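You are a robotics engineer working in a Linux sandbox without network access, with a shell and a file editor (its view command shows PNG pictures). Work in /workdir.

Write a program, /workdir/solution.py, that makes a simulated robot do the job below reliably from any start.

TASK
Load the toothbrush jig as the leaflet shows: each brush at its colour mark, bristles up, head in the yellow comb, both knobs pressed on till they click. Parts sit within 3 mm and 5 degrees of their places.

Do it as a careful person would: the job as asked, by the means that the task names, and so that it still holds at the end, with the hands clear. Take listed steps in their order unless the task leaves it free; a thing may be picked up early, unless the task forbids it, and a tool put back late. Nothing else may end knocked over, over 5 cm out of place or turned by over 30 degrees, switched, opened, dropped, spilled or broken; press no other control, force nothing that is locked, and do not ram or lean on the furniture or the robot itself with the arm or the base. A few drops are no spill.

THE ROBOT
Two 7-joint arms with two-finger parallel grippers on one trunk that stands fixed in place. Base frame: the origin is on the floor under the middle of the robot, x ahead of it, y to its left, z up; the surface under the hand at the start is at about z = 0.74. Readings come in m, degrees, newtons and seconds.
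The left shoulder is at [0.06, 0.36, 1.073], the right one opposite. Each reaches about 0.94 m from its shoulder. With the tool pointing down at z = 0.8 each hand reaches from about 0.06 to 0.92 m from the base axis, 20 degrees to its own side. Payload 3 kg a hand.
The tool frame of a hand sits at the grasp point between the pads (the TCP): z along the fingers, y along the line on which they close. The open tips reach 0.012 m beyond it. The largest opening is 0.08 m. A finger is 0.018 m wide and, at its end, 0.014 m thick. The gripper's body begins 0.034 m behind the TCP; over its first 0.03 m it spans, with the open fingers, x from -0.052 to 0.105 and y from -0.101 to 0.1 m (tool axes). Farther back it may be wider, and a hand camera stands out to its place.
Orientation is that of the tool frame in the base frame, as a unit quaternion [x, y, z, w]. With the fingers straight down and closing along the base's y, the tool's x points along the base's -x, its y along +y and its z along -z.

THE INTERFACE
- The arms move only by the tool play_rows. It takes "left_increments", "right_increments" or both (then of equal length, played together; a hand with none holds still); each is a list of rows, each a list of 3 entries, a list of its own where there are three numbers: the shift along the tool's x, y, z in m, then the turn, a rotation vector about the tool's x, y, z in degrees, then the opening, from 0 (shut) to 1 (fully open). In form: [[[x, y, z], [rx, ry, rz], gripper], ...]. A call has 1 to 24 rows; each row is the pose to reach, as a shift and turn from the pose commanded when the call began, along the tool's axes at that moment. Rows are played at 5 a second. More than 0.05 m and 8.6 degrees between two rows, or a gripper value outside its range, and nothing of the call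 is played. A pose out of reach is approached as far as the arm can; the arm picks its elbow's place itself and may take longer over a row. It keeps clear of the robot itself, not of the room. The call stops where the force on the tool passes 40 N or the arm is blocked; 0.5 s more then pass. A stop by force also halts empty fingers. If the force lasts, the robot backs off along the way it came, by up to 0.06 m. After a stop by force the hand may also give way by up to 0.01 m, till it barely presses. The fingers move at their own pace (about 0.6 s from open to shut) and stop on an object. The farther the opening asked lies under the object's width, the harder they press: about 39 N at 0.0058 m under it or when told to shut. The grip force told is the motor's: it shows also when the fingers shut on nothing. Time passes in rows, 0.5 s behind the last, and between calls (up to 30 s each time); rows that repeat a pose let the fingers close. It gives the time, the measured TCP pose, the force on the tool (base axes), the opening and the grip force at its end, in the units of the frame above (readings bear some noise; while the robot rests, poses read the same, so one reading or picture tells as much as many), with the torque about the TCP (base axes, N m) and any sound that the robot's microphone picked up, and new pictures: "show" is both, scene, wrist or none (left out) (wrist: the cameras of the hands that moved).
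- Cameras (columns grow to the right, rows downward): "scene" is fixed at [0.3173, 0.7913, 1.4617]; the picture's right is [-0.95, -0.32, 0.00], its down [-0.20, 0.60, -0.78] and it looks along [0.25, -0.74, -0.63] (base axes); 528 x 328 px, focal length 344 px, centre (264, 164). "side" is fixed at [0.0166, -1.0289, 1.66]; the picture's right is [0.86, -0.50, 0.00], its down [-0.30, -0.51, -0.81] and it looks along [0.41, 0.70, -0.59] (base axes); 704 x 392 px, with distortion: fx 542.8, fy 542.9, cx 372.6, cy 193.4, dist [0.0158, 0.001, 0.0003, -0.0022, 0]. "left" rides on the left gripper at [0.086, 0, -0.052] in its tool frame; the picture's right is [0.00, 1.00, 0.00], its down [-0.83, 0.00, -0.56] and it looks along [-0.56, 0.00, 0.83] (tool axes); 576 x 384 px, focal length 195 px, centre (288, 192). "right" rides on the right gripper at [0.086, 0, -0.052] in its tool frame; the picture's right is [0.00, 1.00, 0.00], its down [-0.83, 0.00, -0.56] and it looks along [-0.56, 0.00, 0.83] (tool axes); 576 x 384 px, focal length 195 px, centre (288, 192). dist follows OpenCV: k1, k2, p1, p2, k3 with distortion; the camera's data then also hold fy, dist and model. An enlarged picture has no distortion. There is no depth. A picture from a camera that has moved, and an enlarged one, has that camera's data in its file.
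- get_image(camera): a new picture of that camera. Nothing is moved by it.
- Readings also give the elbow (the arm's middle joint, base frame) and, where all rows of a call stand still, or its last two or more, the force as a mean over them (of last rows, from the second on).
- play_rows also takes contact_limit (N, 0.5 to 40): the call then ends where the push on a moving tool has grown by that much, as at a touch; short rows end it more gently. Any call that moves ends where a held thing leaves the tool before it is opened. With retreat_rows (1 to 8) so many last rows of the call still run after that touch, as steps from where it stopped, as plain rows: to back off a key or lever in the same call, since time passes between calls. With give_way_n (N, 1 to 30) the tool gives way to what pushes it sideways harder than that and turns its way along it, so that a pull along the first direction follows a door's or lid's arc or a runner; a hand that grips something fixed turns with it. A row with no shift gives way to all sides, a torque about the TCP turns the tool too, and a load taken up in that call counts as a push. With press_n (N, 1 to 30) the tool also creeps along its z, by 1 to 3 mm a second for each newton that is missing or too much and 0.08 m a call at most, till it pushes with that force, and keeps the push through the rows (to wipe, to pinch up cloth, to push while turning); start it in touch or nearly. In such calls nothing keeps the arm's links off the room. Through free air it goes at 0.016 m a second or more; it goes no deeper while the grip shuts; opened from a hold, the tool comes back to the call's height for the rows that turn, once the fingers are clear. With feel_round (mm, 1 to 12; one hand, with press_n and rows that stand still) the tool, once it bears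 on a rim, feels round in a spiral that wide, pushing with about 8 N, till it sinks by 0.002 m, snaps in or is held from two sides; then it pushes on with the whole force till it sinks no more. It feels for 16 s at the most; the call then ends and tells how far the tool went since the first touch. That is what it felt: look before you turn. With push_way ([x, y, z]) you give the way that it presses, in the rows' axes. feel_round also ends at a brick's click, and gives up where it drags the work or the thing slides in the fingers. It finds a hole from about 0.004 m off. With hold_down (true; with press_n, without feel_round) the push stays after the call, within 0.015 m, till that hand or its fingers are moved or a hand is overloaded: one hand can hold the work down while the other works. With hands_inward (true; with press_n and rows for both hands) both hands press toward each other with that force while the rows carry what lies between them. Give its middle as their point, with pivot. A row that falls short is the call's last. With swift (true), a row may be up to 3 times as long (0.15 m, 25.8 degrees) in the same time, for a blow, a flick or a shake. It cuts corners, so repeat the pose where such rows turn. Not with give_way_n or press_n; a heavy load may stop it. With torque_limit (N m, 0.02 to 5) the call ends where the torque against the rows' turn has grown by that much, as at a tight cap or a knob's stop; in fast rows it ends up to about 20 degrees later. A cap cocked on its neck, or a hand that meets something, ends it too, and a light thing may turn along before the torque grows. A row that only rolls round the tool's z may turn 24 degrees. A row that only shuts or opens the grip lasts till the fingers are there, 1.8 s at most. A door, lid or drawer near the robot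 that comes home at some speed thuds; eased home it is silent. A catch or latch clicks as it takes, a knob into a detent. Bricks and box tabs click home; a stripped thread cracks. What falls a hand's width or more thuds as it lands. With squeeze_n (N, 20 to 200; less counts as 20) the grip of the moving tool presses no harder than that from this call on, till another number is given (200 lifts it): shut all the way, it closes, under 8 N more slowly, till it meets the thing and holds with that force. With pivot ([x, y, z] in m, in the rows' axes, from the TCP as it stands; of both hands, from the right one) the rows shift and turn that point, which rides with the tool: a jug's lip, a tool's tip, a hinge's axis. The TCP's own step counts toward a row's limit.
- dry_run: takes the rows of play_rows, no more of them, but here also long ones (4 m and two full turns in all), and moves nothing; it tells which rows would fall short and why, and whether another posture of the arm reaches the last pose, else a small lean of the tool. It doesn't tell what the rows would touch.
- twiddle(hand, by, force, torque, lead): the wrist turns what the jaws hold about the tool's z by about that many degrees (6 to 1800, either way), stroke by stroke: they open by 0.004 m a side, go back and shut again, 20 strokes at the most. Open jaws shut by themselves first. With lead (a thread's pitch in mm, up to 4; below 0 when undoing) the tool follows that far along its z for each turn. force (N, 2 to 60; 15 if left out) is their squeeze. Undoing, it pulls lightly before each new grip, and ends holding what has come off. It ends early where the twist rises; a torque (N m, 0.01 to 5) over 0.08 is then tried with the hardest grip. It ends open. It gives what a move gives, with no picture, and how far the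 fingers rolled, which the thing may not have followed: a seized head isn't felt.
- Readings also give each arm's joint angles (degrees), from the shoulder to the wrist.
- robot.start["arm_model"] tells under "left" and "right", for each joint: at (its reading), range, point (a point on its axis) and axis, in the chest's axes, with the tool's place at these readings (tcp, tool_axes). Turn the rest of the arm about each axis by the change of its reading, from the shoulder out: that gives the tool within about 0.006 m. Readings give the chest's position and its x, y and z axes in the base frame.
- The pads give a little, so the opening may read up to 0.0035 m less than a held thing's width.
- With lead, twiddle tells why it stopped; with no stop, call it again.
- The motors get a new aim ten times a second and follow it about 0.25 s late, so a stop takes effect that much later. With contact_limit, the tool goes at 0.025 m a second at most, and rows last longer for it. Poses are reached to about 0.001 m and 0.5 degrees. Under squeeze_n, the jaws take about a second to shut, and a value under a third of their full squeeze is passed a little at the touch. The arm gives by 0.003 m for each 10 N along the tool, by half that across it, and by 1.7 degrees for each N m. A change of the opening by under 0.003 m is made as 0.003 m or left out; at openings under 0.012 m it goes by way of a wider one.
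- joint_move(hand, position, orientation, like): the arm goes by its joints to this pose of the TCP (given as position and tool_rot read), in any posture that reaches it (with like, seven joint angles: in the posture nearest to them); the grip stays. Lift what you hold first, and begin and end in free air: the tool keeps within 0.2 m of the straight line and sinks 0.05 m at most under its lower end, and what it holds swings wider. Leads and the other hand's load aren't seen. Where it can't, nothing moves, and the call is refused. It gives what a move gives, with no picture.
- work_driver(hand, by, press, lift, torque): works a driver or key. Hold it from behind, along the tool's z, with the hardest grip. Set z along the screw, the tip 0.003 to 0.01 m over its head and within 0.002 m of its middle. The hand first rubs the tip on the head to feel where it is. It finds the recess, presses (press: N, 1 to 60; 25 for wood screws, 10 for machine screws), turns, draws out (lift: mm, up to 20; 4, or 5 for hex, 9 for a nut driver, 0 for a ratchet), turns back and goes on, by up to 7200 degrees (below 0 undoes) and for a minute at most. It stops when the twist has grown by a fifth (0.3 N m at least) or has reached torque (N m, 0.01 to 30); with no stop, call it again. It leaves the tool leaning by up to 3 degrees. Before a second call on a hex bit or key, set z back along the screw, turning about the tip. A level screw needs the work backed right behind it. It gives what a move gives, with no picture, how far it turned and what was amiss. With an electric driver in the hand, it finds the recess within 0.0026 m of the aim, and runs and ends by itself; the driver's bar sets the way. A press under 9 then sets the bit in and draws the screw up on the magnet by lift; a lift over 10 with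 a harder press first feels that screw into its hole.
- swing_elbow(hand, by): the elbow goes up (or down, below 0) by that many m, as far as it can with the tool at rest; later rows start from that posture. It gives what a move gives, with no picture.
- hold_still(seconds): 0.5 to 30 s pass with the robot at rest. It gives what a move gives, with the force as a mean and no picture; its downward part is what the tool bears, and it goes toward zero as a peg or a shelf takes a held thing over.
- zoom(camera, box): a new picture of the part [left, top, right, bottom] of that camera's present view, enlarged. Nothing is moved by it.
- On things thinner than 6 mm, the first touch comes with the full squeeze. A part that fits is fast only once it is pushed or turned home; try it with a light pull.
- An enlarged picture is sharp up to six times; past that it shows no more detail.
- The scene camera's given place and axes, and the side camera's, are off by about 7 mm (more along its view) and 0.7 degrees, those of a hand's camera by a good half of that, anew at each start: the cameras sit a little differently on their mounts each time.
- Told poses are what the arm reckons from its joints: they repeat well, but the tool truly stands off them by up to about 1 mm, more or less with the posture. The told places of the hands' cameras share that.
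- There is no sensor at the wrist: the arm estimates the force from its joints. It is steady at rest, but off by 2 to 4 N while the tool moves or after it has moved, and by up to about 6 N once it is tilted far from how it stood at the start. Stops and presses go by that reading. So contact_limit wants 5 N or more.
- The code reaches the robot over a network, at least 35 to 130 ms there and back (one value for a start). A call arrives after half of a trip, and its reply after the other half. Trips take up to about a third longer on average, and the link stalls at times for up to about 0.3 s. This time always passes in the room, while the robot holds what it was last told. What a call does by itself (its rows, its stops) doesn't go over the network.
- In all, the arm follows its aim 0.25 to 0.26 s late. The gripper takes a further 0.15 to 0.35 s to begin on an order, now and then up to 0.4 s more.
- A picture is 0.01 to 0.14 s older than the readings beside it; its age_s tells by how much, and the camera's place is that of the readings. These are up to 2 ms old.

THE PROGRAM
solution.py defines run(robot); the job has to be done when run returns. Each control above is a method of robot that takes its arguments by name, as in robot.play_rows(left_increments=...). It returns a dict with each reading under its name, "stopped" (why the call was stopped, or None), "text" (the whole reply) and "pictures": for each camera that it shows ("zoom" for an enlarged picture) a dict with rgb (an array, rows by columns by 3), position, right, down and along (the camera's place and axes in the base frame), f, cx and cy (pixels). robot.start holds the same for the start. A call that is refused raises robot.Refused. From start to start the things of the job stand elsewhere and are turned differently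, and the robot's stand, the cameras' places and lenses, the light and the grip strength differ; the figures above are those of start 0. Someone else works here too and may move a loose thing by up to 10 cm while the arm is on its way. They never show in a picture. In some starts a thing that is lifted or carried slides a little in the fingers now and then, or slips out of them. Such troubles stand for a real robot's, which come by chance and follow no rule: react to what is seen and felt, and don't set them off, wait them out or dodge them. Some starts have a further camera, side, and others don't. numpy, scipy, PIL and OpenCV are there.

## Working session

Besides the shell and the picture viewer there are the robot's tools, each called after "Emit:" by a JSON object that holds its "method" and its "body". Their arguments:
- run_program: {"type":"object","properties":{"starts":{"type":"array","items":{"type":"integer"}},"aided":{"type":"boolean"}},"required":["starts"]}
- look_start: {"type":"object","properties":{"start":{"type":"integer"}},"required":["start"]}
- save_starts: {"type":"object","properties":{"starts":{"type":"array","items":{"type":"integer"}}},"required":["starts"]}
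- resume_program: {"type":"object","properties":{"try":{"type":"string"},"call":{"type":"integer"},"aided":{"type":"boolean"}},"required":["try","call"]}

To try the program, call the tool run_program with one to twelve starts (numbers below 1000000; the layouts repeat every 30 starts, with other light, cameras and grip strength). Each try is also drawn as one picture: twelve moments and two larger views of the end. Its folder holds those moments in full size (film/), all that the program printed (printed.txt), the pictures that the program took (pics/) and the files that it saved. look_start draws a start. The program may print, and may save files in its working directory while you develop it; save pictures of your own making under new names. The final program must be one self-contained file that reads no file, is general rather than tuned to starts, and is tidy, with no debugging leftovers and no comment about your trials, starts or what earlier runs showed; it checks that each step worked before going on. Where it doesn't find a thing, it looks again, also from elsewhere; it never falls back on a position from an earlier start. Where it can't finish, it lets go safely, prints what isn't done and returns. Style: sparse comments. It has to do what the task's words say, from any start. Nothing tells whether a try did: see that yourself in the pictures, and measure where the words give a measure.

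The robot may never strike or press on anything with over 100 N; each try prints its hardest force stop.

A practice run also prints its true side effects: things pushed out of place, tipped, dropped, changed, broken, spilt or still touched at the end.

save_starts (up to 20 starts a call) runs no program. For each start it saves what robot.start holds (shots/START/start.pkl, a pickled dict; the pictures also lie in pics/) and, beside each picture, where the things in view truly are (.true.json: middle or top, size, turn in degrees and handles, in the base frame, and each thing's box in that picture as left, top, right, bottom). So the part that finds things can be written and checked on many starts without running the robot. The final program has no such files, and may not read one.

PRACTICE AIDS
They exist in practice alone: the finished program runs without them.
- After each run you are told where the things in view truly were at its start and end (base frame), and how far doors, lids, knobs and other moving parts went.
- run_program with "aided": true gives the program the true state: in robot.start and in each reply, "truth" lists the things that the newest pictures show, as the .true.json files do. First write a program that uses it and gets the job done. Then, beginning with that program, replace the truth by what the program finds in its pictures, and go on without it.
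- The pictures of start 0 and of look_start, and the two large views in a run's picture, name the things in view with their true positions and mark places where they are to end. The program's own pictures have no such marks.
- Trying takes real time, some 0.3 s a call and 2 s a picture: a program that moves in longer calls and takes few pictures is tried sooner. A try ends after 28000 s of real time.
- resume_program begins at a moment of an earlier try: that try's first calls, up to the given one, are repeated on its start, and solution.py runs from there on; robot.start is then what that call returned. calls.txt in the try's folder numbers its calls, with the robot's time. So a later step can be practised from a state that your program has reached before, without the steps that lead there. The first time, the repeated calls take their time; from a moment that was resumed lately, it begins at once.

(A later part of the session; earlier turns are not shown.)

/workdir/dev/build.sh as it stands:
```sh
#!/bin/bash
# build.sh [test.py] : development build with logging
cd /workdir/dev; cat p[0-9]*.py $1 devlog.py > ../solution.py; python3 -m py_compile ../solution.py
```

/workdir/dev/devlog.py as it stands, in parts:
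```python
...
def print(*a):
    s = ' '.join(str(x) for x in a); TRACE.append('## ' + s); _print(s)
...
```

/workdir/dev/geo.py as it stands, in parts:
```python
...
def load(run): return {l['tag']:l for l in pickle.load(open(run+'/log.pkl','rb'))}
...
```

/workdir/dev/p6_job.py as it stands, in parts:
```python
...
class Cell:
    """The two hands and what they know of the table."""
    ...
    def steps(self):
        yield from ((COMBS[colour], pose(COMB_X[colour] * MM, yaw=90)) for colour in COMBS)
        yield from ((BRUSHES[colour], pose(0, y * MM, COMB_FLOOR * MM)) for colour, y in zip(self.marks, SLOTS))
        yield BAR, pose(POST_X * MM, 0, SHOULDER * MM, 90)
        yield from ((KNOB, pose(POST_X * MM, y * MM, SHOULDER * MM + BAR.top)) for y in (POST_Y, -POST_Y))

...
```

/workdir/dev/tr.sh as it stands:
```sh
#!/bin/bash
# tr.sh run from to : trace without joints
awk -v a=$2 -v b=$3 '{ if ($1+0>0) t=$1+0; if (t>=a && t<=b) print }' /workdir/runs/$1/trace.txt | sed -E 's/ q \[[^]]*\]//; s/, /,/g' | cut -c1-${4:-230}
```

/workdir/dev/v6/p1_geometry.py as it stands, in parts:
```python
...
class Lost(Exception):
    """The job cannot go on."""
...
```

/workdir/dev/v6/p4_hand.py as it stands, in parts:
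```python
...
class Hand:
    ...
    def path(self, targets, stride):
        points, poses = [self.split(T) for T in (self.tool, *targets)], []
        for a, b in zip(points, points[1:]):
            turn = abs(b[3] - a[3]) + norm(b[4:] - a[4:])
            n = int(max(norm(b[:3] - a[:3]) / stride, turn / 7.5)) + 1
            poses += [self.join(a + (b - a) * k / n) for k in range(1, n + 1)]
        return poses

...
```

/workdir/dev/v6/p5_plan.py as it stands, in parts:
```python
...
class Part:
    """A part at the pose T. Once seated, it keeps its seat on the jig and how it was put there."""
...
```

Emit:
{"method": "run_program", "body": {"starts": [120,121,122,123,124,125,126,127,128,129,130,131]}}

```text
start 120: the program ran to its end; ended at 745 s after 456 calls; force stops 0; side effects: none; picture: runs/052_start120/film.png
truly, at the start (base frame, m): handle comb middle [0.387, -0.007, 0.753], turned -99.0 degrees; neck comb middle [0.804, 0.033, 0.753], turned 92.0 degrees; sample toothbrush middle [0.458, 0.307, 0.749], turned 116.0 degrees; sample toothbrush middle [0.477, -0.406, 0.749], turned -124.0 degrees; sample toothbrush middle [0.676, 0.297, 0.749], turned 94.0 degrees; sample toothbrush middle [0.596, -0.355, 0.749], turned 112.0 degrees; sample toothbrush middle [0.89, 0.305, 0.749], turned 14.0 degrees; sample toothbrush middle [0.713, -0.412, 0.749], turned -89.0 degrees; sample toothbrush middle [0.619, 0.36, 0.749], turned 94.0 degrees; sample toothbrush middle [0.841, -0.359, 0.749], turned 147.0 degrees; sample toothbrush middle [0.679, -0.346, 0.749], turned 92.0 degrees; sample toothbrush middle [0.752, 0.312, 0.749], turned -85.0 degrees; keeper bar middle [0.877, -0.05, 0.745], turned -90.0 degrees; push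 knob middle [0.565, 0.241, 0.749], turned 42.0 degrees; push knob middle [0.414, -0.242, 0.749], turned -73.0 degrees
truly, at the end (base frame, m): handle comb middle [0.635, -0.049, 0.763], turned -90.0 degrees; neck comb middle [0.732, -0.049, 0.763], turned 90.0 degrees; sample toothbrush middle [0.684, 0.082, 0.775], turned 0.0 degrees; sample toothbrush middle [0.683, 0.053, 0.775], turned 0.0 degrees; sample toothbrush middle [0.684, 0.024, 0.775], turned 0.0 degrees; sample toothbrush middle [0.685, -0.063, 0.775], turned 0.0 degrees; sample toothbrush middle [0.684, -0.034, 0.775], turned 0.0 degrees; sample toothbrush middle [0.684, -0.092, 0.775], turned 0.0 degrees; sample toothbrush middle [0.683, -0.006, 0.775], turned 0.0 degrees; sample toothbrush middle [0.684, -0.121, 0.775], turned 0.0 degrees; sample toothbrush middle [0.683, -0.18, 0.775], turned 0.0 degrees; sample toothbrush middle [0.683, -0.15, 0.775], turned 0.0 degrees; keeper bar middle [0.689, -0.049, 0.784], turned -90.0 degrees; push knob middle [0.689, 0.116, 0.799], turned 42.0 degrees; push knob middle [0.689, -0.216, 0.799], turned -87.0 degrees
Looking again: the brass knob slipped out of the fingers.
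The jig is loaded.

start 121: the program ran to its end; ended at 682 s after 421 calls; force stops 1, the hardest at 40 N; side effects: none; picture: runs/052_start121/film.png
truly, at the start (base frame, m): handle comb middle [0.409, 0.085, 0.753], turned 104.0 degrees; neck comb middle [0.807, 0.157, 0.753], turned -94.0 degrees; sample toothbrush middle [0.531, 0.609, 0.749], turned -105.0 degrees; sample toothbrush middle [0.407, -0.179, 0.749], turned 67.0 degrees; sample toothbrush middle [0.656, 0.453, 0.749], turned 94.0 degrees; sample toothbrush middle [0.532, -0.146, 0.749], turned 60.0 degrees; sample toothbrush middle [0.839, 0.434, 0.749], turned -108.0 degrees; sample toothbrush middle [0.776, -0.177, 0.749], turned 88.0 degrees; sample toothbrush middle [0.498, 0.393, 0.749], turned 104.0 degrees; sample toothbrush middle [0.83, -0.181, 0.749], turned 95.0 degrees; sample toothbrush middle [0.684, -0.199, 0.749], turned 103.0 degrees; sample toothbrush middle [0.738, 0.539, 0.749], turned -81.0 degrees; keeper bar middle [0.879, -0.061, 0.745], turned -90.0 degrees; push knob middle [0.605, 0.345, 0.749], turned -117.0 degrees; push knob middle [0.499, 0.055, 0.749], turned 142.0 degrees
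truly, at the end (base frame, m): handle comb middle [0.635, 0.151, 0.763], turned 90.0 degrees; neck comb middle [0.732, 0.151, 0.763], turned -90.0 degrees; sample toothbrush middle [0.683, 0.282, 0.775], turned 0.0 degrees; sample toothbrush middle [0.684, 0.252, 0.775], turned 0.0 degrees; sample toothbrush middle [0.683, 0.223, 0.775], turned 0.0 degrees; sample toothbrush middle [0.683, 0.136, 0.775], turned 0.0 degrees; sample toothbrush middle [0.684, 0.195, 0.775], turned 0.0 degrees; sample toothbrush middle [0.684, 0.108, 0.775], turned 0.0 degrees; sample toothbrush middle [0.684, 0.166, 0.775], turned 0.0 degrees; sample toothbrush middle [0.683, 0.078, 0.775], turned 0.0 degrees; sample toothbrush middle [0.683, 0.02, 0.775], turned 0.0 degrees; sample toothbrush middle [0.683, 0.049, 0.775], turned 0.0 degrees; keeper bar middle [0.689, 0.151, 0.784], turned -90.0 degrees; push knob middle [0.689, 0.316, 0.799], turned -111.0 degrees; push knob middle [0.689, -0.016, 0.799], turned 142.0 degrees
The jig is loaded.

start 122: the program ran to its end; ended at 1038 s after 614 calls; force stops 0; side effects: none; picture: runs/052_start122/film.png
truly, at the start (base frame, m): handle comb middle [0.439, -0.021, 0.753], turned 76.0 degrees; neck comb middle [0.817, -0.002, 0.753], turned 96.0 degrees; sample toothbrush middle [0.43, 0.319, 0.749], turned -65.0 degrees; sample toothbrush middle [0.47, -0.335, 0.749], turned 85.0 degrees; sample toothbrush middle [0.659, 0.384, 0.749], turned 94.0 degrees; sample toothbrush middle [0.579, -0.235, 0.749], turned 83.0 degrees; sample toothbrush middle [0.825, 0.377, 0.749], turned 78.0 degrees; sample toothbrush middle [0.769, -0.29, 0.749], turned -116.0 degrees; sample toothbrush middle [0.557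, 0.419, 0.749], turned 65.0 degrees; sample toothbrush middle [0.915, -0.27, 0.749], turned -114.0 degrees; sample toothbrush middle [0.674, -0.253, 0.749], turned -77.0 degrees; sample toothbrush middle [0.749, 0.42, 0.749], turned -103.0 degrees; keeper bar middle [0.869, 0.025, 0.745], turned -90.0 degrees; push knob middle [0.49, 0.165, 0.749], turned -42.0 degrees; push knob middle [0.532, -0.154, 0.749], turned 138.0 degrees
truly, at the end (base frame, m): handle comb middle [0.635, 0.051, 0.763], turned 90.0 degrees; neck comb middle [0.732, 0.05, 0.763], turned 90.0 degrees; sample toothbrush middle [0.683, 0.181, 0.775], turned 0.0 degrees; sample toothbrush middle [0.683, 0.152, 0.775], turned -1.0 degrees; sample toothbrush middle [0.683, 0.123, 0.775], turned -1.0 degrees; sample toothbrush middle [0.683, 0.036, 0.775], turned -1.0 degrees; sample toothbrush middle [0.683, 0.065, 0.775], turned -1.0 degrees; sample toothbrush middle [0.683, 0.007, 0.775], turned -1.0 degrees; sample toothbrush middle [0.683, 0.094, 0.775], turned -1.0 degrees; sample toothbrush middle [0.683, -0.022, 0.775], turned -1.0 degrees; sample toothbrush middle [0.684, -0.08, 0.775], turned 0.0 degrees; sample toothbrush middle [0.684, -0.051, 0.775], turned 0.0 degrees; keeper bar middle [0.69, 0.05, 0.784], turned -90.0 degrees; push knob middle [0.689, 0.216, 0.799], turned -42.0 degrees; push knob middle [0.689, -0.116, 0.799], turned 138.0 degrees
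Looking again: the white brush slipped out of the fingers.
Looking again: the orange brush slipped out of the fingers.
The jig is loaded.

start 123: the program ran to its end; ended at 667 s after 425 calls; force stops 0; side effects: none; picture: runs/052_start123/film.png
truly, at the start (base frame, m): handle comb middle [0.435, 0.065, 0.753], turned 109.0 degrees; neck comb middle [0.815, 0.104, 0.753], turned -92.0 degrees; sample toothbrush middle [0.357, 0.329, 0.749], turned 91.0 degrees; sample toothbrush middle [0.45, -0.221, 0.749], turned 129.0 degrees; sample toothbrush middle [0.678, 0.394, 0.749], turned 96.0 degrees; sample toothbrush middle [0.594, -0.179, 0.749], turned 87.0 degrees; sample toothbrush middle [0.818, 0.404, 0.749], turned 89.0 degrees; sample toothbrush middle [0.725, -0.274, 0.749], turned 89.0 degrees; sample toothbrush middle [0.625, 0.47, 0.749], turned -93.0 degrees; sample toothbrush middle [0.864, -0.21, 0.749], turned -61.0 degrees; sample toothbrush middle [0.66, -0.288, 0.749], turned -104.0 degrees; sample toothbrush middle [0.748, 0.462, 0.749], turned -80.0 degrees; keeper bar middle [0.879, 0.16, 0.745], turned -89.0 degrees; push knob middle [0.429, 0.279, 0.749], turned 134.0 degrees; push knob middle [0.644, -0.109, 0.749], turned 114.0 degrees
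truly, at the end (base frame, m): handle comb middle [0.635, 0.101, 0.763], turned 90.0 degrees; neck comb middle [0.732, 0.101, 0.763], turned -90.0 degrees; sample toothbrush middle [0.683, 0.231, 0.775], turned 0.0 degrees; sample toothbrush middle [0.684, 0.202, 0.775], turned 0.0 degrees; sample toothbrush middle [0.686, 0.173, 0.775], turned 0.0 degrees; sample toothbrush middle [0.684, 0.086, 0.775], turned 0.0 degrees; sample toothbrush middle [0.684, 0.115, 0.775], turned 0.0 degrees; sample toothbrush middle [0.683, 0.057, 0.775], turned 0.0 degrees; sample toothbrush middle [0.684, 0.144, 0.775], turned 0.0 degrees; sample toothbrush middle [0.683, 0.028, 0.775], turned 0.0 degrees; sample toothbrush middle [0.685, -0.03, 0.775], turned 0.0 degrees; sample toothbrush middle [0.684, -0.001, 0.775], turned 0.0 degrees; keeper bar middle [0.69, 0.1, 0.784], turned -90.0 degrees; push knob middle [0.689, 0.266, 0.799], turned 134.0 degrees; push knob middle [0.689, -0.066, 0.799], turned 114.0 degrees
The jig is loaded.

start 124: the program ran to its end; ended at 1080 s after 471 calls; force stops 0; side effects: none; picture: runs/052_start124/film.png
truly, at the start (base frame, m): handle comb middle [0.447, 0.136, 0.753], turned -48.0 degrees; neck comb middle [0.836, 0.13, 0.753], turned -89.0 degrees; sample toothbrush middle [0.549, 0.368, 0.749], turned 81.0 degrees; sample toothbrush middle [0.338, -0.142, 0.749], turned 16.0 degrees; sample toothbrush middle [0.693, 0.517, 0.749], turned 88.0 degrees; sample toothbrush middle [0.517, -0.18, 0.749], turned 96.0 degrees; sample toothbrush middle [0.822, 0.446, 0.749], turned -82.0 degrees; sample toothbrush middle [0.743, -0.169, 0.749], turned 90.0 degrees; sample toothbrush middle [0.618, 0.446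, 0.749], turned 97.0 degrees; sample toothbrush middle [0.842, -0.172, 0.749], turned -84.0 degrees; sample toothbrush middle [0.597, -0.183, 0.749], turned -71.0 degrees; sample toothbrush middle [0.752, 0.512, 0.749], turned -87.0 degrees; keeper bar middle [0.885, 0.148, 0.745], turned -86.0 degrees; push knob middle [0.494, 0.335, 0.749], turned 47.0 degrees; push knob middle [0.413, -0.079, 0.749], turned 117.0 degrees
truly, at the end (base frame, m): handle comb middle [0.635, 0.15, 0.763], turned -90.0 degrees; neck comb middle [0.762, 0.191, 0.763], turned -88.0 degrees; sample toothbrush middle [0.549, 0.368, 0.749], turned 81.0 degrees; sample toothbrush middle [0.338, -0.142, 0.749], turned 16.0 degrees; sample toothbrush middle [0.693, 0.517, 0.749], turned 88.0 degrees; sample toothbrush middle [0.517, -0.18, 0.749], turned 96.0 degrees; sample toothbrush middle [0.822, 0.446, 0.749], turned -82.0 degrees; sample toothbrush middle [0.743, -0.169, 0.749], turned 90.0 degrees; sample toothbrush middle [0.618, 0.446, 0.749], turned 97.0 degrees; sample toothbrush middle [0.842, -0.172, 0.749], turned -84.0 degrees; sample toothbrush middle [0.597, -0.183, 0.749], turned -71.0 degrees; sample toothbrush middle [0.752, 0.512, 0.749], turned -87.0 degrees; keeper bar middle [0.885, 0.148, 0.745], turned -86.0 degrees; push knob middle [0.494, 0.335, 0.749], turned 47.0 degrees; push knob middle [0.413, -0.079, 0.749], turned 117.0 degrees
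Looking again: the yellow comb slipped out of the fingers.
Looking again: the fingers met something beside the yellow comb.
Looking again: the fingers met something beside the yellow comb.
Looking again: the fingers met something beside the yellow comb.
Looking again: the fingers met something beside the yellow comb.
Looking again: the fingers met something beside the yellow comb.
Looking again: the fingers met something beside the yellow comb.
Looking again: the fingers met something beside the yellow comb.
Looking again: the fingers met something beside the yellow comb.
Looking again: the fingers met something beside the yellow comb.
Looking again: the fingers met something beside the yellow comb.
Looking again: the fingers met something beside the yellow comb.
Giving up: the yellow comb could not be seated. Not loaded: yellow comb, green brush, green brush, pink brush, white brush, white brush, white brush, white brush, pink brush, orange brush, orange brush, red bar, brass knob, brass knob.

start 125: the program ran to its end; ended at 923 s after 537 calls; force stops 0; side effects: none; picture: runs/052_start125/film.png
truly, at the start (base frame, m): handle comb middle [0.515, -0.05, 0.753], turned -90.0 degrees; neck comb middle [0.804, -0.014, 0.753], turned -88.0 degrees; sample toothbrush middle [0.401, 0.112, 0.749], turned 96.0 degrees; sample toothbrush middle [0.381, -0.321, 0.749], turned 93.0 degrees; sample toothbrush middle [0.679, 0.322, 0.749], turned 77.0 degrees; sample toothbrush middle [0.519, -0.402, 0.749], turned -50.0 degrees; sample toothbrush middle [0.828, 0.281, 0.749], turned -105.0 degrees; sample toothbrush middle [0.752, -0.379, 0.749], turned 97.0 degrees; sample toothbrush middle [0.524, 0.271, 0.749], turned 57.0 degrees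; sample toothbrush middle [0.817, -0.301, 0.749], turned -89.0 degrees; sample toothbrush middle [0.642, -0.339, 0.749], turned -112.0 degrees; sample toothbrush middle [0.747, 0.264, 0.749], turned -95.0 degrees; keeper bar middle [0.881, -0.07, 0.745], turned -85.0 degrees; push knob middle [0.551, 0.015, 0.749], turned 144.0 degrees; push knob middle [0.508, -0.251, 0.749], turned -49.0 degrees
truly, at the end (base frame, m): handle comb middle [0.635, -0.049, 0.763], turned -90.0 degrees; neck comb middle [0.732, -0.049, 0.763], turned -90.0 degrees; sample toothbrush middle [0.683, 0.081, 0.775], turned 0.0 degrees; sample toothbrush middle [0.683, 0.052, 0.775], turned 0.0 degrees; sample toothbrush middle [0.683, 0.023, 0.775], turned 0.0 degrees; sample toothbrush middle [0.683, -0.093, 0.775], turned 0.0 degrees; sample toothbrush middle [0.683, -0.006, 0.775], turned 0.0 degrees; sample toothbrush middle [0.684, -0.064, 0.775], turned 0.0 degrees; sample toothbrush middle [0.684, -0.035, 0.775], turned 0.0 degrees; sample toothbrush middle [0.683, -0.122, 0.775], turned 0.0 degrees; sample toothbrush middle [0.684, -0.18, 0.775], turned 0.0 degrees; sample toothbrush middle [0.683, -0.151, 0.775], turned 0.0 degrees; keeper bar middle [0.688, -0.05, 0.784], turned -90.0 degrees; push knob middle [0.689, 0.116, 0.799], turned 144.0 degrees; push knob middle [0.689, -0.216, 0.799], turned -49.0 degrees
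Looking again: the green brush slipped out of the fingers.
Looking again: the orange brush slipped out of the fingers.
The jig is loaded.

start 126: the program ran to its end; ended at 694 s after 432 calls; force stops 0; side effects: none; picture: runs/052_start126/film.png
truly, at the start (base frame, m): handle comb middle [0.507, 0.013, 0.753], turned 87.0 degrees; neck comb middle [0.818, 0.027, 0.753], turned -93.0 degrees; sample toothbrush middle [0.323, 0.335, 0.749], turned -76.0 degrees; sample toothbrush middle [0.422, -0.31, 0.749], turned -127.0 degrees; sample toothbrush middle [0.622, 0.431, 0.749], turned 98.0 degrees; sample toothbrush middle [0.569, -0.256, 0.749], turned -123.0 degrees; sample toothbrush middle [0.812, 0.305, 0.749], turned -100.0 degrees; sample toothbrush middle [0.75, -0.231, 0.749], turned 77.0 degrees; sample toothbrush middle [0.532, 0.356, 0.749], turned -73.0 degrees; sample toothbrush middle [0.869, -0.273, 0.749], turned -107.0 degrees; sample toothbrush middle [0.684, -0.28, 0.749], turned -81.0 degrees; sample toothbrush middle [0.705, 0.465, 0.749], turned 102.0 degrees; keeper bar middle [0.873, 0.055, 0.745], turned -93.0 degrees; push knob middle [0.397, -0.146, 0.749], turned -69.0 degrees; toothbrush jig leaflet middle [1.014, 0.052, 0.873], turned -88.0 degrees
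truly, at the end (base frame, m): handle comb middle [0.635, 0.051, 0.763], turned 90.0 degrees; neck comb middle [0.732, 0.051, 0.763], turned 90.0 degrees; sample toothbrush middle [0.683, 0.182, 0.775], turned 0.0 degrees; sample toothbrush middle [0.683, 0.153, 0.775], turned 0.0 degrees; sample toothbrush middle [0.685, 0.123, 0.775], turned 0.0 degrees; sample toothbrush middle [0.684, 0.008, 0.775], turned 0.0 degrees; sample toothbrush middle [0.683, 0.066, 0.775], turned 0.0 degrees; sample toothbrush middle [0.684, 0.037, 0.775], turned 0.0 degrees; sample toothbrush middle [0.684, 0.095, 0.775], turned 0.0 degrees; sample toothbrush middle [0.683, -0.022, 0.775], turned 0.0 degrees; sample toothbrush middle [0.683, -0.08, 0.775], turned 0.0 degrees; sample toothbrush middle [0.684, -0.05, 0.775], turned 0.0 degrees; keeper bar middle [0.689, 0.05, 0.784], turned -90.0 degrees; push knob middle [0.689, 0.216, 0.799], turned 119.0 degrees; push knob middle [0.689, -0.116, 0.799], turned -68.0 degrees
The jig is loaded.

start 127: the program ran to its end; ended at 724 s after 439 calls; force stops 0; side effects: none; picture: runs/052_start127/film.png
truly, at the start (base frame, m): handle comb middle [0.447, 0.056, 0.753], turned 97.0 degrees; neck comb middle [0.805, -0.053, 0.753], turned -92.0 degrees; sample toothbrush middle [0.527, 0.211, 0.749], turned -96.0 degrees; sample toothbrush middle [0.503, -0.251, 0.749], turned -10.0 degrees; sample toothbrush middle [0.693, 0.391, 0.749], turned 89.0 degrees; sample toothbrush middle [0.538, -0.412, 0.749], turned 83.0 degrees; sample toothbrush middle [0.857, 0.255, 0.749], turned -54.0 degrees; sample toothbrush middle [0.765, -0.332, 0.749], turned -77.0 degrees; sample toothbrush middle [0.65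, 0.34, 0.749], turned 85.0 degrees; sample toothbrush middle [0.836, -0.345, 0.749], turned 86.0 degrees; sample toothbrush middle [0.643, -0.331, 0.749], turned -80.0 degrees; sample toothbrush middle [0.739, 0.261, 0.749], turned -96.0 degrees; keeper bar middle [0.877, -0.05, 0.745], turned -90.0 degrees; push knob middle [0.394, 0.15, 0.749], turned -79.0 degrees; push knob middle [0.413, -0.146, 0.749], turned 89.0 degrees
truly, at the end (base frame, m): handle comb middle [0.635, -0.049, 0.763], turned 90.0 degrees; neck comb middle [0.732, -0.049, 0.763], turned -90.0 degrees; sample toothbrush middle [0.683, 0.082, 0.775], turned 0.0 degrees; sample toothbrush middle [0.683, 0.053, 0.775], turned 0.0 degrees; sample toothbrush middle [0.685, 0.024, 0.775], turned 0.0 degrees; sample toothbrush middle [0.683, -0.093, 0.775], turned 0.0 degrees; sample toothbrush middle [0.683, -0.034, 0.775], turned 0.0 degrees; sample toothbrush middle [0.684, -0.063, 0.775], turned 0.0 degrees; sample toothbrush middle [0.684, -0.005, 0.775], turned 0.0 degrees; sample toothbrush middle [0.683, -0.121, 0.775], turned 0.0 degrees; sample toothbrush middle [0.684, -0.18, 0.775], turned 0.0 degrees; sample toothbrush middle [0.683, -0.15, 0.775], turned 0.0 degrees; keeper bar middle [0.689, -0.049, 0.784], turned -90.0 degrees; push knob middle [0.689, 0.116, 0.799], turned -79.0 degrees; push knob middle [0.689, -0.216, 0.799], turned 89.0 degrees
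The jig is loaded.

start 128: the program ran to its end; ended at 1132 s after 603 calls; force stops 0; side effects: none; picture: runs/052_start128/film.png
truly, at the start (base frame, m): handle comb middle [0.428, 0.045, 0.753], turned 121.0 degrees; neck comb middle [0.815, 0.032, 0.753], turned 85.0 degrees; sample toothbrush middle [0.489, 0.376, 0.749], turned 64.0 degrees; sample toothbrush middle [0.6, -0.218, 0.749], turned 2.0 degrees; sample toothbrush middle [0.66, 0.407, 0.749], turned 97.0 degrees; sample toothbrush middle [0.484, -0.359, 0.749], turned 120.0 degrees; sample toothbrush middle [0.833, 0.371, 0.749], turned -86.0 degrees; sample toothbrush middle [0.736, -0.359, 0.749], turned 107.0 degrees; sample toothbrush middle [0.598, 0.369, 0.749], turned 98.0 degrees; sample toothbrush middle [0.938, -0.301, 0.749], turned -17.0 degrees; sample toothbrush middle [0.613, -0.376, 0.749], turned 121.0 degrees; sample toothbrush middle [0.747, 0.332, 0.749], turned -92.0 degrees; keeper bar middle [0.876, 0.076, 0.745], turned -89.0 degrees; push knob middle [0.552, 0.146, 0.749], turned -61.0 degrees; push knob middle [0.548, -0.069, 0.749], turned 83.0 degrees
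truly, at the end (base frame, m): handle comb middle [0.635, 0.051, 0.763], turned 90.0 degrees; neck comb middle [0.732, 0.051, 0.763], turned 90.0 degrees; sample toothbrush middle [0.683, 0.182, 0.775], turned 0.0 degrees; sample toothbrush middle [0.683, 0.153, 0.775], turned 0.0 degrees; sample toothbrush middle [0.684, 0.124, 0.775], turned 0.0 degrees; sample toothbrush middle [0.684, 0.037, 0.775], turned 0.0 degrees; sample toothbrush middle [0.683, 0.095, 0.775], turned 0.0 degrees; sample toothbrush middle [0.684, 0.008, 0.775], turned 0.0 degrees; sample toothbrush middle [0.684, 0.066, 0.775], turned 0.0 degrees; sample toothbrush middle [0.683, -0.022, 0.775], turned 0.0 degrees; sample toothbrush middle [0.684, -0.08, 0.775], turned 0.0 degrees; sample toothbrush middle [0.683, -0.051, 0.775], turned 0.0 degrees; keeper bar middle [0.689, 0.05, 0.784], turned -90.0 degrees; push knob middle [0.689, 0.216, 0.799], turned -61.0 degrees; push knob middle [0.689, -0.116, 0.799], turned 82.0 degrees
Looking again: the yellow comb slipped out of the fingers.
Looking again: the green brush slipped out of the fingers.
Looking again: the orange brush slipped out of the fingers.
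The jig is loaded.

start 129: the program ran to its end; ended at 956 s after 543 calls; force stops 0; side effects: none; picture: runs/052_start129/film.png
truly, at the start (base frame, m): handle comb middle [0.436, 0.018, 0.753], turned 47.0 degrees; neck comb middle [0.811, 0.016, 0.753], turned -91.0 degrees; sample toothbrush middle [0.402, 0.358, 0.749], turned 145.0 degrees; sample toothbrush middle [0.355, -0.272, 0.749], turned -119.0 degrees; sample toothbrush middle [0.659, 0.461, 0.749], turned -82.0 degrees; sample toothbrush middle [0.553, -0.315, 0.749], turned 84.0 degrees; sample toothbrush middle [0.941, 0.334, 0.749], turned 151.0 degrees; sample toothbrush middle [0.732, -0.307, 0.749], turned 85.0 degrees; sample toothbrush middle [0.582, 0.359, 0.749], turned 92.0 degrees; sample toothbrush middle [0.839, -0.311, 0.749], turned -79.0 degrees; sample toothbrush middle [0.688, -0.301, 0.749], turned 87.0 degrees; sample toothbrush middle [0.803, 0.303, 0.749], turned -89.0 degrees; keeper bar middle [0.879, 0.084, 0.745], turned -92.0 degrees; push knob middle [0.513, 0.257, 0.749], turned -173.0 degrees; push knob middle [0.545, -0.149, 0.749], turned -142.0 degrees
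truly, at the end (base frame, m): handle comb middle [0.635, 0.051, 0.763], turned 90.0 degrees; neck comb middle [0.732, 0.051, 0.763], turned -90.0 degrees; sample toothbrush middle [0.684, 0.181, 0.775], turned 0.0 degrees; sample toothbrush middle [0.683, 0.152, 0.775], turned 0.0 degrees; sample toothbrush middle [0.683, 0.123, 0.775], turned 0.0 degrees; sample toothbrush middle [0.683, 0.036, 0.775], turned 0.0 degrees; sample toothbrush middle [0.684, 0.007, 0.775], turned 0.0 degrees; sample toothbrush middle [0.684, 0.065, 0.775], turned 0.0 degrees; sample toothbrush middle [0.684, 0.094, 0.775], turned 0.0 degrees; sample toothbrush middle [0.684, -0.022, 0.775], turned 0.0 degrees; sample toothbrush middle [0.683, -0.08, 0.775], turned 0.0 degrees; sample toothbrush middle [0.683, -0.051, 0.775], turned 0.0 degrees; keeper bar middle [0.69, 0.05, 0.784], turned -90.0 degrees; push knob middle [0.689, 0.216, 0.799], turned -173.0 degrees; push knob middle [0.689, -0.116, 0.799], turned -142.0 degrees
Looking again: the white brush is not where it was.
Looking again: the white brush slipped out of the fingers.
The jig is loaded.

start 130: the program ran to its end; ended at 1174 s after 644 calls; force stops 0; side effects: none; picture: runs/052_start130/film.png
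truly, at the start (base frame, m): handle comb middle [0.539, -0.007, 0.753], turned -84.0 degrees; neck comb middle [0.814, -0.086, 0.753], turned -97.0 degrees; sample toothbrush middle [0.502, 0.304, 0.749], turned -88.0 degrees; sample toothbrush middle [0.484, -0.272, 0.749], turned 124.0 degrees; sample toothbrush middle [0.651, 0.286, 0.749], turned -92.0 degrees; sample toothbrush middle [0.574, -0.499, 0.749], turned 94.0 degrees; sample toothbrush middle [0.847, 0.275, 0.749], turned 52.0 degrees; sample toothbrush middle [0.734, -0.441, 0.749], turned -101.0 degrees; sample toothbrush middle [0.575, 0.296, 0.749], turned 68.0 degrees; sample toothbrush middle [0.8, -0.359, 0.749], turned -89.0 degrees; sample toothbrush middle [0.644, -0.381, 0.749], turned -91.0 degrees; sample toothbrush middle [0.742, 0.307, 0.749], turned 87.0 degrees; keeper bar middle [0.881, -0.081, 0.745], turned -93.0 degrees; push knob middle [0.451, 0.015, 0.749], turned 96.0 degrees; push knob middle [0.577, -0.251, 0.749], turned -50.0 degrees
truly, at the end (base frame, m): handle comb middle [0.635, -0.049, 0.763], turned -90.0 degrees; neck comb middle [0.732, -0.049, 0.763], turned -90.0 degrees; sample toothbrush middle [0.683, 0.082, 0.775], turned 0.0 degrees; sample toothbrush middle [0.683, 0.053, 0.775], turned 0.0 degrees; sample toothbrush middle [0.684, 0.024, 0.775], turned 0.0 degrees; sample toothbrush middle [0.684, -0.092, 0.775], turned 0.0 degrees; sample toothbrush middle [0.683, -0.034, 0.775], turned 0.0 degrees; sample toothbrush middle [0.684, -0.063, 0.775], turned 0.0 degrees; sample toothbrush middle [0.684, -0.006, 0.775], turned 0.0 degrees; sample toothbrush middle [0.684, -0.121, 0.775], turned 0.0 degrees; sample toothbrush middle [0.685, -0.18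, 0.775], turned 0.0 degrees; sample toothbrush middle [0.684, -0.15, 0.775], turned 0.0 degrees; keeper bar middle [0.689, -0.05, 0.784], turned -90.0 degrees; push knob middle [0.689, 0.116, 0.799], turned 97.0 degrees; push knob middle [0.689, -0.216, 0.799], turned -50.0 degrees
Looking again: the green brush slipped out of the fingers.
Looking again: the green brush slipped out of the fingers.
Looking again: the right hand was stopped on its way.
Looking again: the right hand was stopped on its way.
Looking again: the green brush slipped out of the fingers.
The jig is loaded.

start 131: the program ran to its end; ended at 675 s after 400 calls; force stops 0; side effects: none; picture: runs/052_start131/film.png
truly, at the start (base frame, m): handle comb middle [0.527, -0.006, 0.753], turned -94.0 degrees; neck comb middle [0.814, -0.004, 0.753], turned -90.0 degrees; sample toothbrush middle [0.311, 0.261, 0.749], turned -87.0 degrees; sample toothbrush middle [0.442, -0.215, 0.749], turned 172.0 degrees; sample toothbrush middle [0.668, 0.37, 0.749], turned 101.0 degrees; sample toothbrush middle [0.578, -0.354, 0.749], turned 109.0 degrees; sample toothbrush middle [0.813, 0.293, 0.749], turned -92.0 degrees; sample toothbrush middle [0.752, -0.311, 0.749], turned 78.0 degrees; sample toothbrush middle [0.412, 0.225, 0.749], turned 110.0 degrees; sample toothbrush middle [0.837, -0.32, 0.749], turned -68.0 degrees; sample toothbrush middle [0.663, -0.295, 0.749], turned -83.0 degrees; sample toothbrush middle [0.735, 0.306, 0.749], turned -79.0 degrees; keeper bar middle [0.88, 0.145, 0.745], turned 94.0 degrees; push knob middle [0.36, 0.083, 0.749], turned 129.0 degrees; push knob middle [0.432, -0.146, 0.749], turned -174.0 degrees
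truly, at the end (base frame, m): handle comb middle [0.635, 0.001, 0.763], turned -90.0 degrees; neck comb middle [0.732, 0.001, 0.763], turned -90.0 degrees; sample toothbrush middle [0.684, 0.132, 0.775], turned 0.0 degrees; sample toothbrush middle [0.684, 0.103, 0.775], turned 0.0 degrees; sample toothbrush middle [0.684, 0.073, 0.775], turned 0.0 degrees; sample toothbrush middle [0.683, -0.042, 0.775], turned 0.0 degrees; sample toothbrush middle [0.683, 0.044, 0.775], turned 0.0 degrees; sample toothbrush middle [0.684, -0.013, 0.775], turned 0.0 degrees; sample toothbrush middle [0.685, 0.016, 0.775], turned 0.0 degrees; sample toothbrush middle [0.683, -0.071, 0.775], turned 0.0 degrees; sample toothbrush middle [0.684, -0.13, 0.775], turned 0.0 degrees; sample toothbrush middle [0.684, -0.1, 0.775], turned 0.0 degrees; keeper bar middle [0.689, 0.0, 0.784], turned 90.0 degrees; push knob middle [0.689, 0.166, 0.799], turned 129.0 degrees; push knob middle [0.689, -0.166, 0.799], turned -173.0 degrees
The jig is loaded.
```

View /workdir/runs/052_start124/film.png

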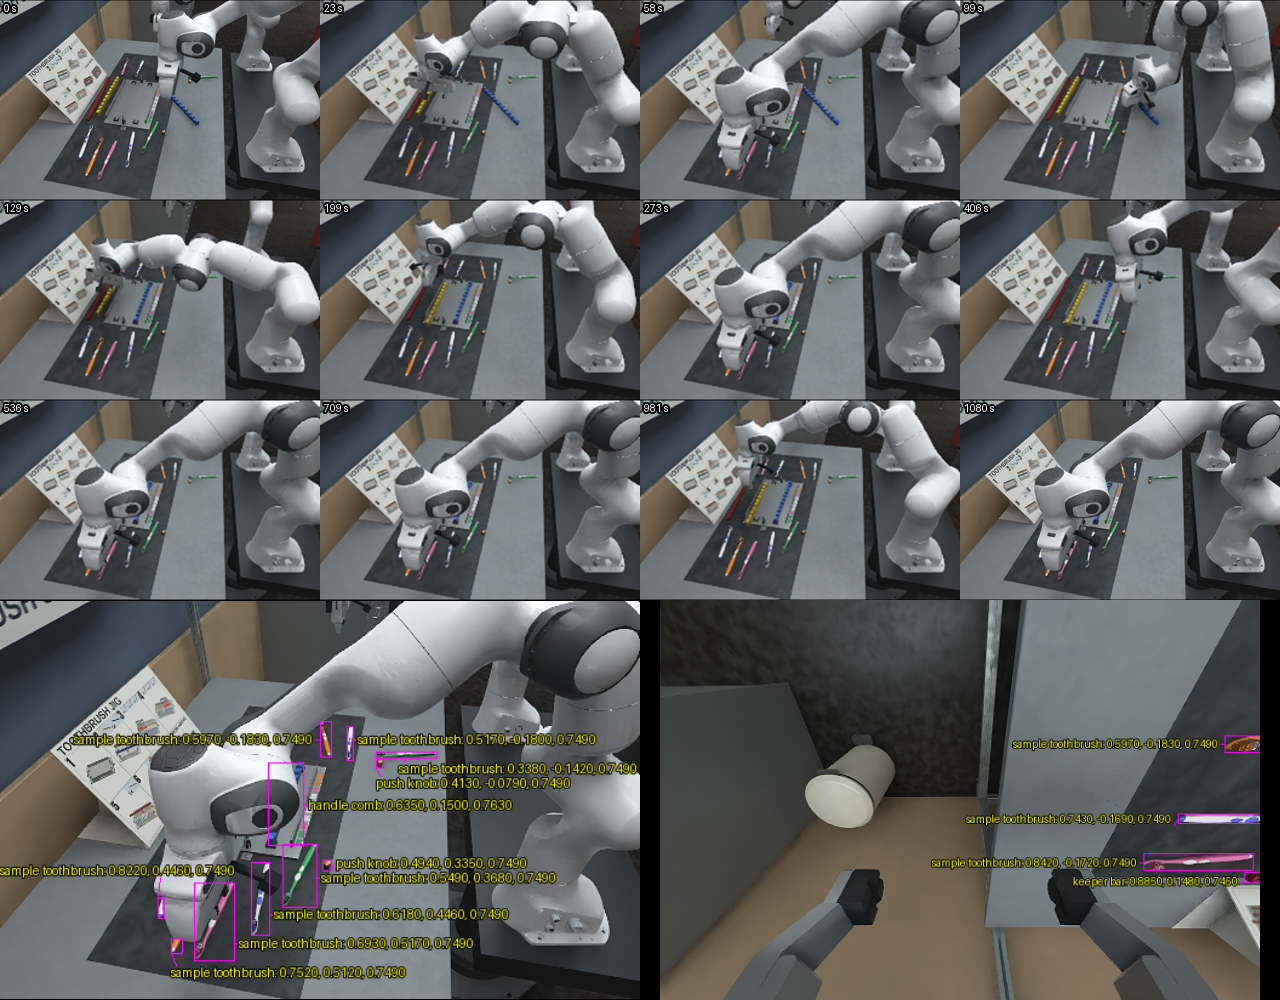

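```bash
cd /workdir/runs/052_start124; ls . film | head -40; ls pics | wc -l; sed -n 60,150p calls.txt | cut -c1-170
```

```text
.:
calls.txt
film
film.png
pics
printed.txt
solution.py

film:
00_0s.png
01_23s.png
02_58s.png
03_99s.png
04_129s.png
05_199s.png
06_273s.png
07_406s.png
08_536s.png
09_709s.png
10_981s.png
11_1080s.png
332
60 105.4 s get_image
61 106.5 s play_rows
62 107.7 s play_rows
63 112.1 s play_rows
64 114.0 s play_rows
65 115.5 s play_rows
66 116.5 s play_rows
67 118.7 s play_rows
68 118.8 s get_image
69 123.2 s play_rows
70 123.2 s zoom
71 123.3 s zoom
72 128.6 s play_rows
73 129.6 s play_rows
74 129.7 s zoom
75 131.2 s play_rows
76 133.2 s play_rows
77 134.5 s play_rows
78 135.9 s play_rows
79 137.7 s play_rows
80 138.9 s play_rows
81 140.4 s play_rows
82 141.8 s play_rows
83 141.8 s get_image
84 145.4 s play_rows
85 145.4 s get_image
86 147.6 s play_rows
87 147.6 s get_image
88 149.6 s play_rows
89 149.6 s get_image
90 152.4 s play_rows
91 156.7 s play_rows
92 157.7 s play_rows
93 157.8 s get_image
94 161.3 s play_rows
95 161.4 s get_image
96 163.3 s play_rows
97 163.4 s get_image
98 165.4 s play_rows
99 165.4 s get_image
100 189.1 s play_rows
101 190.1 s play_rows
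102 193.4 s play_rows
103 196.6 s play_rows
104 197.6 s play_rows
105 199.2 s joint_move
106 199.3 s zoom
107 203.1 s play_rows
108 203.1 s zoom
109 206.9 s play_rows
110 206.9 s zoom
111 213.1 s play_rows
112 215.0 s joint_move
113 215.1 s zoom
114 216.6 s play_rows
115 218.1 s play_rows
116 219.1 s play_rows
117 220.7 s play_rows
118 224.0 s play_rows
119 227.2 s play_rows
120 227.2 s get_image
121 230.6 s play_rows
122 230.7 s get_image
123 232.6 s play_rows
124 232.7 s get_image
125 234.7 s play_rows
126 234.7 s get_image
127 237.4 s play_rows
128 241.8 s play_rows
129 241.8 s get_image
130 245.4 s play_rows
131 245.4 s get_image
132 247.4 s play_rows
133 247.5 s get_image
134 249.4 s play_rows
135 249.5 s get_image
136 273.4 s play_rows
137 275.0 s joint_move
138 278.4 s play_rows
139 281.6 s play_rows
140 283.4 s joint_move
141 283.5 s zoom
142 287.1 s play_rows
143 287.1 s zoom
144 290.7 s play_rows
145 290.8 s zoom
146 297.1 s play_rows
147 299.2 s joint_move
148 299.3 s zoom
149 300.8 s play_rows
150 302.3 s play_rows
```

```bash
cd /workdir/dev && cat > t_short.py <<'E'


_survey = Cell.survey
N = [0]
def few(self, views=None):
    N[0] += 1
    if N[0] > 4: raise Lost('enough')
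    return _survey(self, views)
Cell.survey = few
E
./build.sh t_short.py
```

```text
(no output)
```

Emit:
{"method": "run_program", "body": {"starts": [124], "aided": true}}

```text
start 124: the program ran to its end; ended at 856 s after 512 calls; force stops 0; side effects: none; picture: runs/053_start124/film.png
truly, at the start (base frame, m): handle comb middle [0.447, 0.136, 0.753], turned -48.0 degrees; neck comb middle [0.836, 0.13, 0.753], turned -89.0 degrees; sample toothbrush middle [0.549, 0.368, 0.749], turned 81.0 degrees; sample toothbrush middle [0.338, -0.142, 0.749], turned 16.0 degrees; sample toothbrush middle [0.693, 0.517, 0.749], turned 88.0 degrees; sample toothbrush middle [0.517, -0.18, 0.749], turned 96.0 degrees; sample toothbrush middle [0.822, 0.446, 0.749], turned -82.0 degrees; sample toothbrush middle [0.743, -0.169, 0.749], turned 90.0 degrees; sample toothbrush middle [0.618, 0.446, 0.749], turned 97.0 degrees; sample toothbrush middle [0.842, -0.172, 0.749], turned -84.0 degrees; sample toothbrush middle [0.597, -0.183, 0.749], turned -71.0 degrees; sample toothbrush middle [0.752, 0.512, 0.749], turned -87.0 degrees; keeper bar middle [0.885, 0.148, 0.745], turned -86.0 degrees; push knob middle [0.494, 0.335, 0.749], turned 47.0 degrees; push knob middle [0.413, -0.079, 0.749], turned 117.0 degrees
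truly, at the end (base frame, m): handle comb middle [0.635, 0.151, 0.763], turned -90.0 degrees; neck comb middle [0.732, 0.151, 0.763], turned -90.0 degrees; sample toothbrush middle [0.683, 0.282, 0.775], turned 0.0 degrees; sample toothbrush middle [0.683, 0.253, 0.775], turned 0.0 degrees; sample toothbrush middle [0.683, 0.224, 0.775], turned 0.0 degrees; sample toothbrush middle [0.684, 0.108, 0.775], turned 0.0 degrees; sample toothbrush middle [0.684, 0.195, 0.775], turned 0.0 degrees; sample toothbrush middle [0.684, 0.137, 0.775], turned 0.0 degrees; sample toothbrush middle [0.685, 0.166, 0.775], turned 0.0 degrees; sample toothbrush middle [0.684, 0.079, 0.775], turned 0.0 degrees; sample toothbrush middle [0.684, 0.021, 0.775], turned 0.0 degrees; sample toothbrush middle [0.683, 0.049, 0.775], turned 0.0 degrees; keeper bar middle [0.69, 0.15, 0.784], turned -90.0 degrees; push knob middle [0.689, 0.316, 0.799], turned 46.0 degrees; push knob middle [0.689, -0.016, 0.799], turned 116.0 degrees
Looking again: the blue comb slipped out of the fingers.
Looking again: the yellow comb did not go in.
The jig is loaded.
real 592 cpu 69
```

```bash
cd /workdir/dev && cat t_turn.py t_tow.py; ls /workdir/shots | head -3; ls /workdir/runs/052_start124/pics | sed -n 60,110p | tr '\n' ' '; dev_tr() { :; }; ./tr.sh 053_start124 100 420 200 | grep "#" | grep -v "brush\|knob" | head -50
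```

```text
def run(robot):
    c = Cell(robot); c.prepare(); EXTRA.update({h.name: (h.jig, h.mount) for h in c.hands})
    def tell(part):
        hand = c.nearer_hand(part.T)
        tr = robot.get_image(camera=hand.name).get('truth')
        tr = tr[hand.name] if isinstance(tr, dict) and hand.name in tr else tr
        tr = tr['things'] if isinstance(tr, dict) else tr
        t = min(tr, key=lambda t: norm(np.array(t['centre'][:2]) - part.T[:2, 3]))
        print(part.kind.name, part.kind.upright.stances.index(part.kind), show(part.T), 'truth', t['centre'], t['yaw'], t['tilt'])
    seat = c.jig @ pose(0, 0, 0.016)
    for kind, seq in ((KNOB, (1, 1, 0, 0)), (COMBS['blue'], (1, 0)), (BRUSHES['green'], (1, 3, 0, 0)), (BRUSHES['white'], (2, 0))):
        part = min(c.loose(kind), key=lambda p: p.T[0, 3])
        try:
            for k in seq:
                if not k and not part.kind.righted: continue
                if not c.right(part, seat, kind.stances[k] if k else None): print('no plan'); break
                part = c.parts[-1]; tell(part)
        except Trouble as t:
            print(t); c.clear(seat); c.survey()


def run(robot):
    c = Cell(robot); c.prepare(); EXTRA.update({h.name: (h.jig, h.mount) for h in c.hands})
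    seat = c.jig @ pose(0, 0, 0.016)
    far = lambda: max((p for p in c.parts if p.kind.sort == 'brush'), key=lambda p: min(norm((p.T[:3, 3] - h.shoulder)[:2]) for h in c.hands))
    part = far()
    for n in range(3):
        print('brush', part.kind.upright.stances.index(part.kind) if part.kind in part.kind.upright.stances else 'lean', show(part.T))
        if n and (plan_direct(c.hands, *c.rooms(part), part, seat) or plan_relay(c.hands, *c.rooms(part), part, seat)): print('reachable'); break
        plan = plan_drag(c.hands, c.room(part), part)
        print(show(inv(part.T) @ plan[1]), plan[2:])
        c.drag(plan[0], part, *plan[1:])
        part = c.parts[-1]
0
1
10
075_left.png 085_left.json 085_left.png 087_zoom.json 087_zoom.png 088_zoom.json 088_zoom.png 092_zoom.json 092_zoom.png 102_left.json 102_left.png 105_left.json 105_left.png 107_left.json 107_left.png 109_left.json 109_left.png 114_right.json 114_right.png 116_right.json 116_right.png 118_right.json 118_right.png 121_right.json 121_right.png 130_zoom.json 130_zoom.png 132_zoom.json 132_zoom.png 134_zoom.json 134_zoom.png 138_zoom.json 138_zoom.png 146_left.json 146_left.png 148_left.json 148_left.png 150_left.json 150_left.png 152_left.json 152_left.png 156_right.json 156_right.png 158_right.json 158_right.png 160_right.json 160_right.png 162_right.json 162_right.png 169_zoom.json 169_zoom.png #  blue comb 0.9900000095367432 0.92 [447.56,135.53,739.94,131.6,-0.0,0.0]
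#  yellow comb 0.9800000190734863 0.95 [836.87,129.33,739.94,90.49,-0.0,0.0]
#  red bar 1.0 0.97 [885.7,148.38,739.94,93.91,-0.0,0.0]
#  trace [446.45,137.05,762.77,131.27,0.68,-0.0]
#  recognise [(0,0.95,[740.0,132.0,-0.0,0.0]),(0,0.95,[740.0,-48.0,-0.0,0.0]),(0,0.87,[740.0,132.0,0.0,0.0]),(0,0.87,[740.0,-48.0,-0.0,-0.0]),(2,0.67,[740.0,132.0,-0.0,0.0])]
#  examine blue comb [0.0,-0.0,0.0] 0.9467 [447.23,136.21,740.26,131.58,-0.0,0.0]
#  direct blue comb left 0 0 0 0.026
#  sight blue comb 0.85 [447.16,136.46,740.26,131.64,-0.0,0.0] [0.23,-0.12,0.0,0.06,-0.0,0.0]
#  gauge blue comb 0.87 [0.14,0.21,0.0,0.12,0.0,0.0]
#  gauge blue comb 0.86 [0.0,-0.1,0.0,0.11,0.0,-0.0]
#  aim 0.96 [0.02,-0.23,0.02,0.02,-0.0,0.0]
#  off [0.38,-0.51,7.88,-0.03,0.02,-0.21]
#  off [-0.14,-0.3,-0.32,-0.03,0.1,0.2]
#  ends blue comb 0.96 [-0.25,-0.45,-0.32,-0.05,-0.01,-0.0] [-0.3,-0.4]
#  direct yellow comb left 0 8 -5 0.0272
#  sight yellow comb 0.94 [836.39,129.56,740.26,90.68,-0.0,0.0] [0.23,0.48,0.0,0.18,-0.0,0.0]
#  unwind left [-23.5,42.5,34.9,106.0,-23.9,38.8,-66.9]
#  gauge yellow comb 0.89 [-1.54,0.29,-1.33,0.25,-6.93,-0.01]
#  gauge yellow comb 0.89 [-0.13,0.17,0.0,-0.08,-0.0,-0.0]
#  aim 0.92 [0.09,-0.06,-0.32,0.02,-0.0,0.0]
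#  off [-0.36,-0.57,7.04,-0.03,0.35,-0.13]
#  off [-1.4,0.09,2.72,-0.05,0.19,0.03]
#  off [-0.66,0.29,2.94,-0.05,0.35,0.03]
#  off [-0.56,0.29,2.94,-0.05,0.35,0.03]
#  gauge yellow comb 0.87 [0.75,-0.16,-0.07,-3.25,-1.16,0.03]
#  gauge yellow comb 0.86 [-0.34,-0.01,0.0,3.31,-0.0,-0.0]
#  aim 0.59 [-0.75,-0.46,-0.23,-0.25,-0.0,0.0]
#  off [0.59,-0.52,3.02,0.14,-0.26,-0.1]
#  off [0.13,-0.62,2.93,0.14,-0.1,-0.1]
#  off [0.79,-0.62,2.92,0.14,-0.26,-0.1]
#  off [0.79,-0.62,2.92,0.14,-0.26,-0.1]
## Looking again: the yellow comb did not go in.
#  gauge yellow comb 0.79 [-0.39,-0.03,0.0,0.27,0.0,0.0]
#  unwind left [-1.4,21.9,30.8,145.9,22.5,8.2,-85.5]
#  gauge yellow comb 0.81 [1.3,0.05,-0.09,0.05,-0.62,-0.0]
#  off [-0.2,-0.38,-1.3,-0.04,0.31,-0.21]
#  yellow comb 1.0 0.81 [460.36,113.22,739.94,89.86,-0.0,0.0]
#  red bar 1.0 0.97 [885.87,147.99,739.94,93.96,-0.0,0.0]
#  direct yellow comb left 0 0 0 0.026
#  unwind right [7.1,22.2,-33.5,111.2,15.5,51.2,-34.0]
#  sight yellow comb 0.96 [460.57,114.1,740.26,89.87,-0.0,0.0] [0.88,-0.21,0.0,0.01,-0.0,0.0]
#  gauge yellow comb 0.91 [-2.5,0.29,-1.19,0.13,1.18,0.0]
#  gauge yellow comb 0.91 [-0.12,-0.05,0.0,0.08,-0.0,0.0]
#  aim 0.82 [-0.18,-0.23,0.05,-0.04,-0.0,0.0]
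#  off [0.2,0.0,2.59,0.19,-0.06,0.06]
#  off [-0.1,0.5,2.49,0.19,-0.06,0.06]
#  off [-1.43,0.32,-0.88,-0.06,0.42,0.07]
#  ends yellow comb 0.93 [0.6,-0.22,-0.57,-0.09,-0.02,-0.0] [-0.5,-0.6]
#  unwind left [35.9,23.2,-31.0,138.1,28.9,24.2,60.1]
#  aim 0.94 [-0.19,-0.66,0.0,-0.19,-0.0,0.0]
```

```bash
cd /workdir/dev && python3 - <<'E'
import pickle
s=pickle.load(open('/workdir/shots/4/start.pkl','rb')) if __import__('os').path.exists('/workdir/shots/4') else pickle.load(open('/workdir/shots/0/start.pkl','rb'))
print(list(s.keys()))
am={k:{'point':[list(map(float,s['arm_model'][k]['point'][0]))]} for k in ('left','right')}
open('t_res.py','w').write('''

class Resumed:
    def __init__(self, robot):
        self._r = robot
        a, b = robot.get_image(camera='left'), robot.get_image(camera='right')
        self.start = {'arm_model': %r, 'chest position': [0, 0, 1.073], 'chest axes': np.eye(3).tolist(), **robot.start, **b}
        self.start['pictures'] = {**a['pictures'], **b['pictures']}
    def __getattr__(self, name): return getattr(self._r, name)
_run1 = run
def run(robot): _run1(Resumed(robot))
_survey = Cell.survey
N = [0]
def few(self, views=None):
    N[0] += 1
    if N[0] == 1:
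        for kind, local in list(self.steps())[:SEATED]:
            part = Part(kind, self.jig @ local); part.seat = local; self.parts.append(part)
    if N[0] > SURVEYS: raise Lost('enough')
    return _survey(self, views)
Cell.survey = few
SEATED, SURVEYS = 1, 3
_steps = Cell.open_steps
Cell.open_steps = lambda self: [s for s in _steps(self) if s[0].sort == 'comb']
''' % am)
E
./build.sh t_res.py
```

```text
['stopped', 'text', 'time_s', 'left_position', 'left_tool_rot', 'left_force', 'left_moment', 'left_finger_gap', 'left_grip_force', 'left_joint angles', 'left_elbow', 'right_position', 'right_tool_rot', 'right_force', 'right_moment', 'right_finger_gap', 'right_grip_force', 'right_joint angles', 'right_elbow', 'chest position', 'chest axes', 'pictures', 'arm_model']
```

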